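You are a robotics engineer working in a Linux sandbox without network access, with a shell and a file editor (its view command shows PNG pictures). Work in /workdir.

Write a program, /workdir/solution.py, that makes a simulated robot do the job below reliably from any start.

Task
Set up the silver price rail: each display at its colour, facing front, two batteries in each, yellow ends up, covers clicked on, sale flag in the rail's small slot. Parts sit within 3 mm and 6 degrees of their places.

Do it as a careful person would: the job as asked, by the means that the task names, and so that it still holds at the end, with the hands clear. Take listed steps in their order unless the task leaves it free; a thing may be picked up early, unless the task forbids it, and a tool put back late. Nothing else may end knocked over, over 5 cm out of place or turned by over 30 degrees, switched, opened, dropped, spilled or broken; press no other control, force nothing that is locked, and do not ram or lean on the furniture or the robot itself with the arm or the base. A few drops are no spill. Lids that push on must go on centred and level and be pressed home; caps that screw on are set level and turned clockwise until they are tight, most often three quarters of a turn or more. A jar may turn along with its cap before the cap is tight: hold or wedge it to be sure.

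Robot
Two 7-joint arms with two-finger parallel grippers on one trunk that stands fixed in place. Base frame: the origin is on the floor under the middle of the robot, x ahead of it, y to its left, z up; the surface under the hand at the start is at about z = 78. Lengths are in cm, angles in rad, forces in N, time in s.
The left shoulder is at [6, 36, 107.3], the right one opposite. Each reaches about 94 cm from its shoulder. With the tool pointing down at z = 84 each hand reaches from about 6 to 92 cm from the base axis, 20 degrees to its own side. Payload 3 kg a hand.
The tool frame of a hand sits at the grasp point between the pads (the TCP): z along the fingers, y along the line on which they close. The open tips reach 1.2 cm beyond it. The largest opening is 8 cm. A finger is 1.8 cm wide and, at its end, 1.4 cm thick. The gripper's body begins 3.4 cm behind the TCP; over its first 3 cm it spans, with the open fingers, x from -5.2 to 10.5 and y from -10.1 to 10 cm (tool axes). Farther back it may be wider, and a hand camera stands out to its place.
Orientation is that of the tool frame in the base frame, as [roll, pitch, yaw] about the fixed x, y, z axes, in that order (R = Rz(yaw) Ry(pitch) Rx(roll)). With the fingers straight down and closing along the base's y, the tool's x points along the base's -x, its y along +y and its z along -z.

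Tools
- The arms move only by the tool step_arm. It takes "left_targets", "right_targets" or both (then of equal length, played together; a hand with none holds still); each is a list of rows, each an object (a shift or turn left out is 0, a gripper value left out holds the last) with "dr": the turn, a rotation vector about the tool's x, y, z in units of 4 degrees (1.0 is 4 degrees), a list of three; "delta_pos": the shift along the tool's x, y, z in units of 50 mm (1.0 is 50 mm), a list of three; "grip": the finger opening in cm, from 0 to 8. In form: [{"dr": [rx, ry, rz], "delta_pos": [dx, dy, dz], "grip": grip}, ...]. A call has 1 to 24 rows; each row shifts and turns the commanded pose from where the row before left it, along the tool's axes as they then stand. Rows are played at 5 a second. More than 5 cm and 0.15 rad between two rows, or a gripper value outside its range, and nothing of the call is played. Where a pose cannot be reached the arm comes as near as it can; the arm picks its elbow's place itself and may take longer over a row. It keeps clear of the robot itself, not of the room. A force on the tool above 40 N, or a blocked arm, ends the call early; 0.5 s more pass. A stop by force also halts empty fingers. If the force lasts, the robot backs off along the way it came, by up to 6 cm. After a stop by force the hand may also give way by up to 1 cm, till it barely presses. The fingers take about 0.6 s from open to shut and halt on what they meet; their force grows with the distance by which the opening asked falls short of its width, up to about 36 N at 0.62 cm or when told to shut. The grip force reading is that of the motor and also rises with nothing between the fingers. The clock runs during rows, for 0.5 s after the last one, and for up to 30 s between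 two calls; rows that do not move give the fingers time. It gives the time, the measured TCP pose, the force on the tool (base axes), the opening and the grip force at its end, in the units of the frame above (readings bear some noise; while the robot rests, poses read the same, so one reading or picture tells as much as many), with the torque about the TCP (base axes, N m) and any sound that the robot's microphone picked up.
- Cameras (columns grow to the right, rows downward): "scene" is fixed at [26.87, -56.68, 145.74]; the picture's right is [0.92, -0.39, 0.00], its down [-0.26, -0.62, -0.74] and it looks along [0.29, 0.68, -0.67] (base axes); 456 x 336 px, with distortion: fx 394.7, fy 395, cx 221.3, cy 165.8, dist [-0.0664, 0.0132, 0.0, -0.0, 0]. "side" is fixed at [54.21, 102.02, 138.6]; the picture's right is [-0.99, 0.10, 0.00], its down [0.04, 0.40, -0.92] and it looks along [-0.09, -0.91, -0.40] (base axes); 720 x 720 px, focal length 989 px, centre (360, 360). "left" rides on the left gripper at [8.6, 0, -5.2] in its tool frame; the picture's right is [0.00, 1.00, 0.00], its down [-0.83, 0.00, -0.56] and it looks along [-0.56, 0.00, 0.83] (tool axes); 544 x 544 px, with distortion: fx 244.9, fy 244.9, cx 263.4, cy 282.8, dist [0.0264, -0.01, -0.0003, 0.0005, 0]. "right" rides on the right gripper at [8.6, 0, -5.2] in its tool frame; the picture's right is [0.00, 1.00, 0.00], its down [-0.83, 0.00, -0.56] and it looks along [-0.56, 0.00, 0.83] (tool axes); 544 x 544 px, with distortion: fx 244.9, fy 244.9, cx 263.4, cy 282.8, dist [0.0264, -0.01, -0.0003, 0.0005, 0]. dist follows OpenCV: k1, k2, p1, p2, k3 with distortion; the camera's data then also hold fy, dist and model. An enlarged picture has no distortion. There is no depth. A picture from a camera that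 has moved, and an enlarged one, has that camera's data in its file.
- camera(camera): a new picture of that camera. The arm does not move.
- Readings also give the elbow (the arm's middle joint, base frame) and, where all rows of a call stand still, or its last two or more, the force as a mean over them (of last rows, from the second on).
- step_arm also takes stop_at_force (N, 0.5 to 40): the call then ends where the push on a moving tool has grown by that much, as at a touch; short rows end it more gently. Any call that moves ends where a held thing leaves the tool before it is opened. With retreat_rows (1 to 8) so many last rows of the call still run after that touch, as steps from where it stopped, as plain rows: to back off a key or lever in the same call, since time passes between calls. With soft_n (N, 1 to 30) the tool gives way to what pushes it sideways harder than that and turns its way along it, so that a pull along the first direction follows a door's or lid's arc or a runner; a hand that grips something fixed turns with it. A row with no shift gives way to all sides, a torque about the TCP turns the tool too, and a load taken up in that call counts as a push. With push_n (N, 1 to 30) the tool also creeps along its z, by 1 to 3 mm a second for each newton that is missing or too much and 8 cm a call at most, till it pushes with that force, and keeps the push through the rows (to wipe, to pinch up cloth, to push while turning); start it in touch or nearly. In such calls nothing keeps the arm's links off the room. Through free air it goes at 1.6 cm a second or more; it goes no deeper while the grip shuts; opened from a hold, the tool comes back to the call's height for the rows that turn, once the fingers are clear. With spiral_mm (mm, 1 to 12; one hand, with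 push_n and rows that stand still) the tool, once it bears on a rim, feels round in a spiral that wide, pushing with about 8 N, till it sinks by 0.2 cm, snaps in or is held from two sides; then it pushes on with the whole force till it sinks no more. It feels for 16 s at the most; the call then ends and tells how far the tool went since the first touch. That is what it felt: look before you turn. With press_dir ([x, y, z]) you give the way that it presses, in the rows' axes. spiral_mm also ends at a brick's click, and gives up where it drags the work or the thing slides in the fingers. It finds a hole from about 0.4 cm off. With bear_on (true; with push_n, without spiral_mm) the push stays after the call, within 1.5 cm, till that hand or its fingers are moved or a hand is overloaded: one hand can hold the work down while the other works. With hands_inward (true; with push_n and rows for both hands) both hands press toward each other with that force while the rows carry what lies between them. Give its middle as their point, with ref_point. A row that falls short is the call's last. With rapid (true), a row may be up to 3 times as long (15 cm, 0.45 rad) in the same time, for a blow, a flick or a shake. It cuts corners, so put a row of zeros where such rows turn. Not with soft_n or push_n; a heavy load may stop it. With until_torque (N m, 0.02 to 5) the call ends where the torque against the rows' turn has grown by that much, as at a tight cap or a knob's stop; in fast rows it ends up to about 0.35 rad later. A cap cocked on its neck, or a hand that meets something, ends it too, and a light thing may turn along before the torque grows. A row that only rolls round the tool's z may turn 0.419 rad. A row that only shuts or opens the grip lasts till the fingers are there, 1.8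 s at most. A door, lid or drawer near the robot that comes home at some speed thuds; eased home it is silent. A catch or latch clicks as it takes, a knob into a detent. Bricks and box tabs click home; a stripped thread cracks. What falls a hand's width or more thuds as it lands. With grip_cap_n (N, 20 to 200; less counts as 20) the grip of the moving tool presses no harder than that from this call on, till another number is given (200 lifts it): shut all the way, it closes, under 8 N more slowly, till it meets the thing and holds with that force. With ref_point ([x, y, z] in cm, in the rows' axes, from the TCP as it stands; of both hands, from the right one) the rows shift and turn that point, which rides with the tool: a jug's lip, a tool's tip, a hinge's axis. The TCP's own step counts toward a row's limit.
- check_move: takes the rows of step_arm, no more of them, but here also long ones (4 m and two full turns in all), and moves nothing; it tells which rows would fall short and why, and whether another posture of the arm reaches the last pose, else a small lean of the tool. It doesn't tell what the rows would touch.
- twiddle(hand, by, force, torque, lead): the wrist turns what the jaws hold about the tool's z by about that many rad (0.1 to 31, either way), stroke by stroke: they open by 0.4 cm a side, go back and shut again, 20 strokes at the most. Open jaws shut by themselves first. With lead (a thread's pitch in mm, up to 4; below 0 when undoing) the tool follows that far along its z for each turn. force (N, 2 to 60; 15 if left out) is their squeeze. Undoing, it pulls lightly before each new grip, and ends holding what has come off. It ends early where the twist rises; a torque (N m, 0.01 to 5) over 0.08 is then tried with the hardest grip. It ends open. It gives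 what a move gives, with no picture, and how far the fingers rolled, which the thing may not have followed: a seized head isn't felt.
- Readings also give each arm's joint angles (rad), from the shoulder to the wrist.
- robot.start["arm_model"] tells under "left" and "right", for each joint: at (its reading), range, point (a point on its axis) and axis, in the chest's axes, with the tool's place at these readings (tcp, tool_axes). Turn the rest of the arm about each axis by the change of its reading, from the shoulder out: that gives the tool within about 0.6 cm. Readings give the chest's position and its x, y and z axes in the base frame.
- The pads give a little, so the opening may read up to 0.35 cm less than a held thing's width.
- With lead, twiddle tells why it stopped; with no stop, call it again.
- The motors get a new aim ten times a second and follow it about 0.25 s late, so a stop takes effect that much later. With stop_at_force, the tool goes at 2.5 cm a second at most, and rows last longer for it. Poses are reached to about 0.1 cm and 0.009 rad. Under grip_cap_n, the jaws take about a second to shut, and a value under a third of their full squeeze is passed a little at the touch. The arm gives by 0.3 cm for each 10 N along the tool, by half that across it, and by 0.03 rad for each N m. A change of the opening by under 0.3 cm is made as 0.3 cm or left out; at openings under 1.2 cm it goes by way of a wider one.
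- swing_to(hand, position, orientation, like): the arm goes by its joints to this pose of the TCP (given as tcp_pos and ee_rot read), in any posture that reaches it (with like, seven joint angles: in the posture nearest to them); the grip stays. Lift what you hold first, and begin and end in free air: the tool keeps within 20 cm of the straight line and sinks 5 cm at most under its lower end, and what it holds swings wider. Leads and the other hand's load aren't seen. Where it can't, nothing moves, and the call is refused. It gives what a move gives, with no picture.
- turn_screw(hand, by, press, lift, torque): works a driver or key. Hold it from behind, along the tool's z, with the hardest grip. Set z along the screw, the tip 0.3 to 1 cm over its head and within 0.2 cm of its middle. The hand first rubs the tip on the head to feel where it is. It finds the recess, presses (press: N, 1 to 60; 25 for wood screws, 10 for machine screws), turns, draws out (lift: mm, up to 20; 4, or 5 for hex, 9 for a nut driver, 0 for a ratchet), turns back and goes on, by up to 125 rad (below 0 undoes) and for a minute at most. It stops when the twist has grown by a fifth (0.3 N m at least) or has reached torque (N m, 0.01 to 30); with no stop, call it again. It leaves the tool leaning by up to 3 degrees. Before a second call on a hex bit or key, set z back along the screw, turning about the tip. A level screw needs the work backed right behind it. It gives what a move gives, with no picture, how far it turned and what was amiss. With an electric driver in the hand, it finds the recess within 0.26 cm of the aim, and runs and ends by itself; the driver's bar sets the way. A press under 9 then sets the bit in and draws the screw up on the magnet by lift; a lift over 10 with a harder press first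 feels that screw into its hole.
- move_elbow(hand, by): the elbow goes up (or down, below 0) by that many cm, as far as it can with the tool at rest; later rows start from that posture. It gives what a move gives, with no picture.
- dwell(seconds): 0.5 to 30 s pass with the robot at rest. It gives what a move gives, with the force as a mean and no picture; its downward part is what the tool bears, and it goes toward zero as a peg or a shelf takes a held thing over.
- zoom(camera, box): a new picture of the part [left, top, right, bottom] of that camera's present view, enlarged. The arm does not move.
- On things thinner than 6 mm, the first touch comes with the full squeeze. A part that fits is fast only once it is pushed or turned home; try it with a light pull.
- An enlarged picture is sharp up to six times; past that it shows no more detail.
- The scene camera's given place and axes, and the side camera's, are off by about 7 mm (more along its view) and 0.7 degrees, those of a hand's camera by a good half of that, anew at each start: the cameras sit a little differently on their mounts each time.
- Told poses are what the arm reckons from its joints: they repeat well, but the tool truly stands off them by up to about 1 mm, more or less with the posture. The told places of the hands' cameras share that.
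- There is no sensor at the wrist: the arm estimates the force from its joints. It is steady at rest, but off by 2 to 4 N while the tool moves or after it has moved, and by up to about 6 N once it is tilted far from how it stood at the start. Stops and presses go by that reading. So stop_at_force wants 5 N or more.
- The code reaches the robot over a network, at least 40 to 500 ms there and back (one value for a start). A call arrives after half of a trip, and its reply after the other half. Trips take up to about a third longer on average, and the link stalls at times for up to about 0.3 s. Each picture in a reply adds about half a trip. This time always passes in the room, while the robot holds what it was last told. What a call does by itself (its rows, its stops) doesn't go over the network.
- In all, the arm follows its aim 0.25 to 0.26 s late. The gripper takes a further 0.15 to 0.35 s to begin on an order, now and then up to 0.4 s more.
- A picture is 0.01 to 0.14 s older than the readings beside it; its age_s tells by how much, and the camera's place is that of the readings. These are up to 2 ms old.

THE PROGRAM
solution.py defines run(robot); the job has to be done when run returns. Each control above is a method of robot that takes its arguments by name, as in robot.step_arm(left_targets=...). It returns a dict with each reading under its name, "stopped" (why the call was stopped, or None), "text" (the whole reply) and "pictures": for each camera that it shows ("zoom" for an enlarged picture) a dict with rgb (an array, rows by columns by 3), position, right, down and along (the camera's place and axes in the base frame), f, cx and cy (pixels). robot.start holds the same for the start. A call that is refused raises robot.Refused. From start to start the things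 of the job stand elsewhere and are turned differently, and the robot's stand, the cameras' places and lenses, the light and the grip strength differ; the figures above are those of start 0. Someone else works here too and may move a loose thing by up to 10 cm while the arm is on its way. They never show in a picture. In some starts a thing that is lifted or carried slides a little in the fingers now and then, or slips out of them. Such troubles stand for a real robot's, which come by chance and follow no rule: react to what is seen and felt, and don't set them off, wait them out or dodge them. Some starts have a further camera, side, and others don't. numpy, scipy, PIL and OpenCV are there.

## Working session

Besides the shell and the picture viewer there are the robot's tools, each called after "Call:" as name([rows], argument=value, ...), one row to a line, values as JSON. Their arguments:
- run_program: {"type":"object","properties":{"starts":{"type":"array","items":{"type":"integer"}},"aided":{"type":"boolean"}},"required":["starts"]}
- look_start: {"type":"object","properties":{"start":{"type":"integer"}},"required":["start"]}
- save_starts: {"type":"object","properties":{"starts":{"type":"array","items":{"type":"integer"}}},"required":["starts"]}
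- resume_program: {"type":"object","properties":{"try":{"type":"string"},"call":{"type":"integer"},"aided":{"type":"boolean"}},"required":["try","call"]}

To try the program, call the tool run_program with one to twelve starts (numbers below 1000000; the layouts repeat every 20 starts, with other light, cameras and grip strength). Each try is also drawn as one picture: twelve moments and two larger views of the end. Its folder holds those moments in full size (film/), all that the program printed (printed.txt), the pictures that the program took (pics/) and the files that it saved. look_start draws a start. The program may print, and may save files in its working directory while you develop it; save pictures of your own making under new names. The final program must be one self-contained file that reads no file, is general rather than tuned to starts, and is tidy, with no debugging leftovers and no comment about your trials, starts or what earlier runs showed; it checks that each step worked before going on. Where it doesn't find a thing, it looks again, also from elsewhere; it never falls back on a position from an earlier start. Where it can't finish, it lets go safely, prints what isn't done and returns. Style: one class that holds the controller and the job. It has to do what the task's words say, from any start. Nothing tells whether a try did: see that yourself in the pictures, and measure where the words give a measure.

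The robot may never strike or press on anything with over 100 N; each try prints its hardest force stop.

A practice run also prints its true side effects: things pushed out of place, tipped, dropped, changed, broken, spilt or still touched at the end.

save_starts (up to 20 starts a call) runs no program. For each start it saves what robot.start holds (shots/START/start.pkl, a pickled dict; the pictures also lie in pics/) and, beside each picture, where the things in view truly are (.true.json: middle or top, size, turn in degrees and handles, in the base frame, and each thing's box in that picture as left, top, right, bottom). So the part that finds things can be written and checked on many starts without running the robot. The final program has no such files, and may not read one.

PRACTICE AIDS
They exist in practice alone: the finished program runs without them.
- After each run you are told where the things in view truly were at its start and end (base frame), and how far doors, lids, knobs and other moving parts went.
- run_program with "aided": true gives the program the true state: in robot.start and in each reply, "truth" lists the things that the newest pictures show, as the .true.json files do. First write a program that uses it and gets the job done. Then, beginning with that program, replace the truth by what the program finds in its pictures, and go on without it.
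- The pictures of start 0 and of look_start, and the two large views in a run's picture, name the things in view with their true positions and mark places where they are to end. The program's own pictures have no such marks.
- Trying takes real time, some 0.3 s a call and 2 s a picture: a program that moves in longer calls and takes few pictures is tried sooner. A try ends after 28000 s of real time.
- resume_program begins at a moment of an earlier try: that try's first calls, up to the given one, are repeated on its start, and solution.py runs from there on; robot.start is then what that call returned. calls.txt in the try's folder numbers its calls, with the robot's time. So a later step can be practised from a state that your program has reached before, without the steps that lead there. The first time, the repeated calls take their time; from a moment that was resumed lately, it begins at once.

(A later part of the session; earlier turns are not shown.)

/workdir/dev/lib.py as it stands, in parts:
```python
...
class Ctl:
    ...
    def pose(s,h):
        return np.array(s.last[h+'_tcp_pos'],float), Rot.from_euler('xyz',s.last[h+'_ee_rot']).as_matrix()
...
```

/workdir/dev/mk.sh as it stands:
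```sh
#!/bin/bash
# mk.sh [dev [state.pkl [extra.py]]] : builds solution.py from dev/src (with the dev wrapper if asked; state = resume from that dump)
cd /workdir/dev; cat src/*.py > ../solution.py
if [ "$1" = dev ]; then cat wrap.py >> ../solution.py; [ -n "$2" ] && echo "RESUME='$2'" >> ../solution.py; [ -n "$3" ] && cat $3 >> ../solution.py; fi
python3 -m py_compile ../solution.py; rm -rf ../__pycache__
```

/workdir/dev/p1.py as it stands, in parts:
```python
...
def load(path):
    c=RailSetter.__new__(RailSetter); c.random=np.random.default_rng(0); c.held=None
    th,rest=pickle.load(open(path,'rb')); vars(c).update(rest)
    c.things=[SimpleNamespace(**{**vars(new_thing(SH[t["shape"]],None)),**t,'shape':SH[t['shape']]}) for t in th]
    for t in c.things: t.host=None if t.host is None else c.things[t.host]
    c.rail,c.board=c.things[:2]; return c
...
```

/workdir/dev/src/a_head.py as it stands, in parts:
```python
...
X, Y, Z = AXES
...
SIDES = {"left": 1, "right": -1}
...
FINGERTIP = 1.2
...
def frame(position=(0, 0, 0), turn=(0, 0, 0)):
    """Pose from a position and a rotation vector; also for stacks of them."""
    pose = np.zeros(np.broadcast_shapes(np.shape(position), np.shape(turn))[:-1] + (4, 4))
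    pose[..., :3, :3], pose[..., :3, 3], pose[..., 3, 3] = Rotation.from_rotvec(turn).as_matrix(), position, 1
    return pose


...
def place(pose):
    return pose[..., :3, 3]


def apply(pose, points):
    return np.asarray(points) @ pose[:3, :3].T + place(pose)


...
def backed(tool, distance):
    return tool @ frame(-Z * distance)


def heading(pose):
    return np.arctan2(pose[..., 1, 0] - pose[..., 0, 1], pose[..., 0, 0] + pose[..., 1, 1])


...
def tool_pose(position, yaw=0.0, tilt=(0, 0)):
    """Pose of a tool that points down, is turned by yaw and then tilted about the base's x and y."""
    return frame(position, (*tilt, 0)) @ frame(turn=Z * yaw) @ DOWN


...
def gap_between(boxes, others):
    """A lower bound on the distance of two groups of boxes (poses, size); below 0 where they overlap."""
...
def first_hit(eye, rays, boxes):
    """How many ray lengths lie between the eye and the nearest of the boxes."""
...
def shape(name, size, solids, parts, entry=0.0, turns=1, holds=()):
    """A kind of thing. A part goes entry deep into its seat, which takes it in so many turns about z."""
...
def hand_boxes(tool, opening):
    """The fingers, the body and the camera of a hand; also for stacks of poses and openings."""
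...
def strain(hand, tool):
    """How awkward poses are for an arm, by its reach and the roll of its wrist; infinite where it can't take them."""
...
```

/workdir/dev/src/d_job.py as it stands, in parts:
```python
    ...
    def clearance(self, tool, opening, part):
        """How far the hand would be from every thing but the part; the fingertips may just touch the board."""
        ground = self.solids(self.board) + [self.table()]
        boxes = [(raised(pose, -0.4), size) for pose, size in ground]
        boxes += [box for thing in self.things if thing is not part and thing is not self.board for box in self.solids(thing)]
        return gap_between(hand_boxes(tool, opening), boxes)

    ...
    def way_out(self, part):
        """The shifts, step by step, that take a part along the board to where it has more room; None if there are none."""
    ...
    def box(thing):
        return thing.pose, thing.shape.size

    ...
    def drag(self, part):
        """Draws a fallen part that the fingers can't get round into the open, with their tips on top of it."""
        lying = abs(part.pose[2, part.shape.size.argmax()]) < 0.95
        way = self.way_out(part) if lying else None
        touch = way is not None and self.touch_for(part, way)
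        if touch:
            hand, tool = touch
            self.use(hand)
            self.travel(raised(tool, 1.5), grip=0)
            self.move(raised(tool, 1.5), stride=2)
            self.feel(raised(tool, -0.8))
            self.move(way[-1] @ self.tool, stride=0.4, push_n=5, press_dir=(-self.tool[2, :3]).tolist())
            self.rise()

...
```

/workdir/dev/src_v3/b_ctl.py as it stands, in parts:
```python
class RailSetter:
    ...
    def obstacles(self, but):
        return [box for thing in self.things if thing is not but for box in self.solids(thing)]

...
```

Call:
resume_program(try="021_start3", call=108, aided=true)

```text
start 3: the program ran to its end; ended at 322 s after 71 calls; force stops 0; side effects: none; picture: runs/040_start3/film.png
truly, at the start (base frame, cm): price display middle [48.5, 4.1, 82.0], turned -90.0 degrees; battery middle [48.0, -16.0, 81.9], turned -90.0 degrees; battery middle [48.0, -20.5, 81.9], turned -90.0 degrees; price display middle [48.5, -7.3, 82.0], turned -90.0 degrees; battery middle [48.0, -25.0, 81.9], turned -90.0 degrees; battery middle [43.0, -16.0, 81.9], turned -90.0 degrees; price display middle [48.5, 15.5, 82.0], turned -90.0 degrees; battery middle [43.0, -20.5, 81.9], turned -90.0 degrees; battery middle [43.0, -25.0, 81.9], turned -90.0 degrees; sale flag middle [56.8, -23.5, 83.6], turned -90.0 degrees; battery cover middle [44.1, 1.8, 80.4], turned 104.0 degrees; battery cover middle [44.2, -9.9, 80.4], turned 87.0 degrees; battery cover middle [42.5, 15.5, 80.4], turned -90.0 degrees; spray bottle trigger middle [84.8, 2.0, 100.5], turned to -0.0 degrees (shut 0.0, open 20.0); delivery note middle [69.4, -20.0, 78.0], turned -95.0 degrees; crumpled paper middle [68.1, -5.6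, 79.6]
truly, at the end (base frame, cm): price display middle [57.5, 13.5, 84.4], turned -90.0 degrees; battery middle [48.0, -16.0, 81.9], turned -90.0 degrees; battery middle [48.0, -20.5, 81.9], turned -90.0 degrees; price display middle [57.5, 3.5, 84.4], turned -90.0 degrees; battery middle [48.0, -25.0, 81.9], turned -90.0 degrees; battery middle [57.6, 15.5, 86.6], turned 136.0 degrees; price display middle [57.5, -6.5, 84.4], turned -90.0 degrees; battery middle [43.0, -20.5, 81.9], turned -90.0 degrees; battery middle [43.0, -25.0, 81.9], turned -90.0 degrees; sale flag middle [56.7, -23.5, 83.6], turned -90.0 degrees; battery cover middle [44.1, 1.8, 80.4], turned 104.0 degrees; battery cover middle [44.2, -9.9, 80.4], turned 87.0 degrees; battery cover middle [42.5, 15.5, 80.4], turned -90.0 degrees
truly, parts that move: spray bottle trigger turns from 0 (shut) to 20 (open) degrees: -0 at the start, -0 to -0 on the way, -0 at the end; right bench drawer slides from 0 (shut) to 380 (open) mm: 0 at the start, 0 to 0 on the way, 0 at the end

DROP 1 (-9, 2.2): l passes 2 at [-1.32  0.    0.  ] way [1. 0. 0.] cl [0. 0. 1.] c 1.5 bL1 refind battery@11 True [48.6   4.33 79.09] up-0.01 e[-0.    0.03 -0.01  0.   90.38 90.  ] pass@28 ok pass@41 ok; The price rail is set up.
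real 315 cpu 20 pics 21
```

```bash
cd /workdir/dev; sed -i 's/stride=0.4, push_n=5, press_dir/stride=0.4, stop_at_force=15, push_n=5, press_dir/' src/d_job.py; cat h.py > hx.py; echo "DROPS=[(1,(-3.2,5),1.57),(1,(-4,-3),0.6)]" >> hx.py; ./mk.sh dev /workdir/runs/021_start3/state_108.pkl hx.py
```

```text
(no output)
```

Call:
resume_program(try="021_start3", call=108, aided=true)

```text
start 3: the program ran to its end; ended at 577 s after 166 calls; force stops 0; side effects: none; picture: runs/041_start3/film.png
truly, at the start (base frame, cm): price display middle [48.5, 4.1, 82.0], turned -90.0 degrees; battery middle [48.0, -16.0, 81.9], turned -90.0 degrees; battery middle [48.0, -20.5, 81.9], turned -90.0 degrees; price display middle [48.5, -7.3, 82.0], turned -90.0 degrees; battery middle [48.0, -25.0, 81.9], turned -90.0 degrees; battery middle [43.0, -16.0, 81.9], turned -90.0 degrees; price display middle [48.5, 15.5, 82.0], turned -90.0 degrees; battery middle [43.0, -20.5, 81.9], turned -90.0 degrees; battery middle [43.0, -25.0, 81.9], turned -90.0 degrees; sale flag middle [56.8, -23.5, 83.6], turned -90.0 degrees; battery cover middle [44.1, 1.8, 80.4], turned 104.0 degrees; battery cover middle [44.2, -9.9, 80.4], turned 87.0 degrees; battery cover middle [42.5, 15.5, 80.4], turned -90.0 degrees; spray bottle trigger middle [84.8, 2.0, 100.5], turned to -0.0 degrees (shut 0.0, open 20.0); delivery note middle [69.4, -20.0, 78.0], turned -95.0 degrees; crumpled paper middle [68.1, -5.6, 79.6]
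truly, at the end (base frame, cm): price display middle [57.5, 13.5, 84.4], turned -90.0 degrees; battery middle [53.5, 0.1, 79.9], turned -19.0 degrees; battery middle [48.0, -20.5, 81.9], turned -90.0 degrees; price display middle [57.5, 3.5, 84.4], turned -90.0 degrees; battery middle [48.0, -25.0, 81.9], turned -90.0 degrees; battery middle [54.3, 7.6, 79.9], turned 180.0 degrees; price display middle [57.5, -6.5, 84.4], turned -90.0 degrees; battery middle [43.0, -20.5, 81.9], turned -90.0 degrees; battery middle [43.0, -25.0, 81.9], turned -90.0 degrees; sale flag middle [56.8, -23.5, 83.6], turned -90.0 degrees; battery cover middle [44.1, 1.8, 80.4], turned 104.0 degrees; battery cover middle [44.2, -9.9, 80.4], turned 87.0 degrees; battery cover middle [42.5, 15.5, 80.4], turned -90.0 degrees
truly, parts that move: spray bottle trigger turns from 0 (shut) to 20 (open) degrees: -0 at the start, -0 to -0 on the way, -0 at the end

DROP 1 (-3.2, 5): None bL0 not yet refind battery@11 True [54.39  7.64 79.93] up-0.01 e[ 0.09  0.04  0.03  0.   90.42 90.  ] NOPLAN drag@21 [-4.93  2.2 ] NOTOUCH refind battery@21 True [54.39  7.67 79.91] up-0.00 e[ 0.09  0.07  0.01  0.   90.06 90.  ]; None bL0 not yet NOPLAN drag@31 [-4.69  1.54] NOTOUCH refind battery@31 True [54.39  7.67 79.92] up0.00 e[ 0.09  0.07  0.02  0.   89.83 90.  ]; None bL0 not yet NOPLAN drag@41 [-4.64  0.98] NOTOUCH refind battery@41 True [54.38  7.64 79.9 ] up-0.00 e[ 0.08  0.04  0.    0.   90.04 90.  ]; None bL0 not yet NOPLAN drag@51 [-4.53  0.26] NOTOUCH refind battery@51 True [54.38  7.64 79.89] up-0.00 e[ 0.08  0.04 -0.01  0.   90.12 90.  ]; None bL0 not yet NOPLAN drag@61 [-4.8   1.72] NOTOUCH swing_to@69 refind battery@61 True [54.43  7.62 79.91] up-0.00 e[ 0.13  0.02  0.01  0.   90.02 90.  ]; None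 bL0 not yet NOPLAN drag@73 [-4.68  1.58] NOTOUCH refind battery@73 True [54.4   7.65 79.9 ] up-0.00 e[ 0.1   0.05 -0.    0.   90.04 90.  ]; 
DROP 1 (-4, -3): None bL0 not yet refind battery@94 True [53.62  0.12 79.89] up-0.00 e[ 0.12  0.02 -0.01  0.   90.23 90.  ] NOPLAN drag@104 [-3.14  2.33] NOTOUCH refind battery@104 True [53.63  0.13 79.89] up-0.00 e[ 0.13  0.03 -0.01  0.   90.08 90.  ]; None bL0 not yet NOPLAN drag@114 [-3.19 -2.59] NOTOUCH refind battery@114 True [53.62  0.12 79.9 ] up-0.00 e[ 0.12  0.02 -0.    0.   90.08 90.  ]; None bL0 not yet NOPLAN drag@124 [-3.11  2.19] NOTOUCH refind battery@124 True [53.62  0.12 79.9 ] up-0.00 e[ 0.12  0.02 -0.    0.   90.13 90.  ]; None bL0 not yet NOPLAN drag@134 [-3.09  2.59] NOTOUCH refind battery@134 True [53.62  0.13 79.88] up-0.00 e[ 0.12  0.03 -0.02  0.   90.17 90.  ]; None bL0 not yet NOPLAN drag@144 [-3.1  1.7] NOTOUCH refind battery@144 True [53.62  0.13 79.88] up-0.00 e[ 0.12  0.03 -0.02  0.   90.15 90.  ]; None bL0 not yet NOPLAN drag@154 [-3.13 -1.77] NOTOUCH refind battery@154 True [53.58  0.13 79.91] up-0.00 e[ 0.08  0.03  0.01  0.   90.11 90.  ]; The price rail is set up.
real 962 cpu 132 pics 74
```

```bash
cd /workdir/dev; cat p1.py; ls ../runs/041_start3/*.pkl; cat > p3.py <<'EOF'
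from p1 import *
c=load(sys.argv[1])
for part in [t for t in c.things if t.host and abs(t.pose[2,2])<0.9]:
    print(part.shape.name,apply(inv(c.rail.pose),place(part.pose)))
    way=c.way_out(part); print(place(way[-1]))
    sky = place(part.pose) + 100 * Z
    crest = sky - Z * first_hit(sky, -Z[None], [c.box(part)]); print(crest)
    for aside in (0,-0.4):
      for yaw,pitch in ((0,0.6),(0,-0.6),(0,0.8),(0,-0.8)):
        tool=backed(tool_pose(crest+aside*X,heading(c.rail.pose)+yaw)@frame(turn=Y*pitch),FINGERTIP)
        print(aside,yaw,pitch,tool[:3,2],[round(float(strain(h,tool)),1) for h in SIDES],c.clearance(way@tool,0,part),np.array([gap_between([b],c.obstacles(part)) for b in hand_boxes(tool,0)]))
EOF
python3 p3.py ../runs/041_start3/state_114.pkl
```

```text
# offline planner test from a state dump
from off import *
SH={x.name:x for x in (BOARD,RAIL,DISPLAY,BATTERY,COVER,FLAG)}
def load(path):
    c=RailSetter.__new__(RailSetter); c.random=np.random.default_rng(0); c.held=None
    th,rest=pickle.load(open(path,'rb')); vars(c).update(rest)
    c.things=[SimpleNamespace(**{**vars(new_thing(SH[t["shape"]],None)),**t,'shape':SH[t['shape']]}) for t in th]
    for t in c.things: t.host=None if t.host is None else c.things[t.host]
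    c.rail,c.board=c.things[:2]; return c
def show(p):
    return 'None' if not p else f"{p.hand[0]} passes {p.passes} at {place(p.hold['tool'])} way {p.hold['tool'][:3,2]} cl {p.hold['tool'][:3,1]} c {p.hold['cost']:.1f}"
if __name__=='__main__':
    print({k:len(v.holds) for k,v in SH.items()})
    import glob
    for f in sorted(glob.glob('/workdir/runs/021_start7/state_*'))+sorted(glob.glob('/workdir/runs/021_start3/state_*'),key=lambda f:int(f.split('_')[-1][:-4]))[3::3]:
        c=load(f); print(f)
        kind=next(k for k in (DISPLAY,BATTERY,COVER,FLAG) if any(t.shape is k and not t.fitted for t in c.things))
        for t in c.things:
            if t.shape is kind and not t.fitted:
                t0=time.time(); p=c.plan(t); print('  ',t.shape.name,place(t.pose),show(p),'%.2f'%(time.time()-t0), p and '%.2f %.2f'%(tool_yaw(c.grasp_pose(t,p.hold)),tool_yaw(c.goal(t)@p.turn@p.hold['tool'])))
../runs/041_start3/log.pkl
../runs/041_start3/state_104.pkl
../runs/041_start3/state_114.pkl
../runs/041_start3/state_124.pkl
../runs/041_start3/state_134.pkl
../runs/041_start3/state_144.pkl
../runs/041_start3/state_154.pkl
../runs/041_start3/state_21.pkl
../runs/041_start3/state_31.pkl
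../runs/041_start3/state_41.pkl
../runs/041_start3/state_51.pkl
../runs/041_start3/state_61.pkl
../runs/041_start3/state_73.pkl
battery [-3.14  6.69 -0.88]
[-4.72  1.66 -0.  ]
[54.4   7.65 80.42]
0 0 0.6 [-0.56 -0.   -0.83] [0.1, 1.4] [-3.32 -3.33 -2.64 -2.64 -1.88 -1.89] [-1.28 -1.47 -1.28 -1.41 -3.32 -1.04 -1.6   2.96 -1.55]
0 0 -0.6 [ 0.56  0.   -0.83] [2.3, 2.2] [-0.52 -0.52 -0.52 -0.5   0.03  0.56] [-0.04  1.06 -0.04  1.06  2.94  3.45  0.33  5.16 -0.92]
0 0 0.8 [-0.72 -0.   -0.7 ] [0.3, 2.5] [-2.38 -3.32 -4.08 -3.42 -3.42 -3.12] [-1.5  -2.03 -1.5  -1.41 -2.38 -0.71 -0.88  3.29 -1.55]
0 0 -0.8 [ 0.72  0.   -0.7 ] [inf, inf] [-2.75 -2.75 -2.75 -2.46 -1.79 -1.35] [ 0.08  1.52  0.08  1.52  2.88  2.25  1.73  2.89 -3.15]
-0.4 0 0.6 [-0.56 -0.   -0.83] [0.1, 1.3] [-3.54 -3.   -2.33 -2.33 -1.55 -1.89] [-0.88 -1.07 -0.88 -1.04 -3.54 -1.27 -1.95  2.73 -1.55]
-0.4 0 -0.6 [ 0.56  0.   -0.83] [2.4, 2.3] [-0.52 -0.52 -0.52 -0.27  0.26  0.58] [ 0.36  1.44  0.36  1.44  3.34  3.43  0.73  5.16 -0.92]
-0.4 0 0.8 [-0.72 -0.   -0.7 ] [0.2, 2.5] [-2.78 -3.72 -3.8  -3.14 -3.5  -2.84] [-1.1  -1.63 -1.1  -1.42 -2.78 -1.   -1.28  3.   -1.55]
-0.4 0 -0.8 [ 0.72  0.   -0.7 ] [inf, inf] [-2.75 -2.75 -2.75 -2.18 -1.5  -1.35] [ 0.46  1.85  0.46  1.85  2.78  2.08  2.13  2.89 -3.15]
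battery [-3.94 -0.82 -0.89]
[-3.02  0.99  0.  ]
[53.63  0.13 80.41]
0 0 0.6 [-0.56 -0.   -0.83] [0.1, 0.1] [-3.46 -2.96 -3.15 -3.35 -3.55 -3.74] [-0.49 -0.7  -0.49 -0.69 -3.46 -1.5  -2.37  2.5  -1.55]
0 0 -0.6 [ 0.56  0.   -0.83] [2.4, 2.4] [-2.49 -2.15 -1.8  -1.46 -1.12 -0.78] [ 0.59  1.83  0.59  1.83  3.59  3.41  1.1   5.12 -2.49]
0 0 0.8 [-0.72 -0.   -0.7 ] [1.1, 1.2] [-3.17 -3.78 -4.   -3.58 -3.55 -3.74] [-0.71 -1.13 -0.71 -1.25 -3.17 -1.29 -1.65  2.71 -2.35]
0 0 -0.8 [ 0.72  0.   -0.7 ] [inf, inf] [-4.05 -3.7  -3.27 -2.83 -2.4  -1.97] [ 0.45  1.84  0.45  1.84  2.49  2.06  2.5   2.86 -4.05]
-0.4 0 0.6 [-0.56 -0.   -0.83] [0.1, 0.1] [-3.13 -2.95 -3.15 -3.35 -3.55 -3.75] [-0.09 -0.59 -0.09 -0.59 -3.13 -1.72 -2.75  2.28 -1.22]
-0.4 0 -0.6 [ 0.56  0.   -0.83] [2.4, 2.4] [-2.26 -1.92 -1.58 -1.24 -0.9  -0.56] [ 0.59  2.23  0.59  2.23  3.26  3.42  1.5   5.13 -2.26]
-0.4 0 0.8 [-0.72 -0.   -0.7 ] [1.0, 1.1] [-3.57 -4.14 -3.72 -3.35 -3.55 -3.75] [-0.31 -1.12 -0.31 -1.12 -3.57 -1.57 -2.05  2.43 -2.35]
-0.4 0 -0.8 [ 0.72  0.   -0.7 ] [inf, inf] [-3.85 -3.41 -2.98 -2.55 -2.11 -1.68] [ 0.45  1.84  0.45  1.84  2.21  2.06  2.9   2.86 -3.85]
```

```bash
cd /workdir; ls; ls dev runs | head -120; wc -l dev/src/*.py; cat dev/mk.sh
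```

```text
dev
pics
runs
shots
solution.py
start0
dev:
chk.py
col1.py
e1.py
e2.py
ed.py
fit1.py
fit2.py
h.py
hx.py
last.sh
lib.py
mk.sh
mont.py
off.py
p1.py
p2.py
p3.py
pc.py
rep.py
s1.py
src
src_v1
src_v2
src_v3
t1.py
t10.py
t11.py
t12.py
t2.py
t3.py
t4.py
t5.py
t6.py
t7.py
t8.py
t9.py
vis.py
wrap.py
x1.py
x2.py
x3.py
x4.py

runs:
002_start0
003_start0
004_start0
005_start0
006_start0
007_start0
008_start0
009_start0
010_start0
011_start0
012_start0
013_start0
014_start0
015_start0
015_start1
015_start2
015_start3
016_start10
016_start3
016_start4
016_start5
016_start6
016_start7
016_start8
016_start9
017_start21
017_start27
017_start33
017_start34
017_start46
018_start0
019_start0
020_start0
021_start14
021_start3
021_start7
021_start8
022_start0
023_start0
024_start3
025_start3
026_start3
027_start3
028_start3
029_start3
030_start3
031_start10
031_start11
031_start12
031_start13
031_start14
031_start15
031_start16
031_start17
031_start2
031_start4
031_start7
031_start8
032_start14
033_start14
034_start14
035_start14
036_start14
037_start3
038_start3
039_start3
040_start3
041_start3
  351 dev/src/a_head.py
  224 dev/src/b_ctl.py
  228 dev/src/c_vis.py
  476 dev/src/d_job.py
 1279 total
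#!/bin/bash
# mk.sh [dev [state.pkl [extra.py]]] : builds solution.py from dev/src (with the dev wrapper if asked; state = resume from that dump)
cd /workdir/dev; cat src/*.py > ../solution.py
if [ "$1" = dev ]; then cat wrap.py >> ../solution.py; [ -n "$2" ] && echo "RESUME='$2'" >> ../solution.py; [ -n "$3" ] && cat $3 >> ../solution.py; fi
python3 -m py_compile ../solution.py; rm -rf ../__pycache__
```

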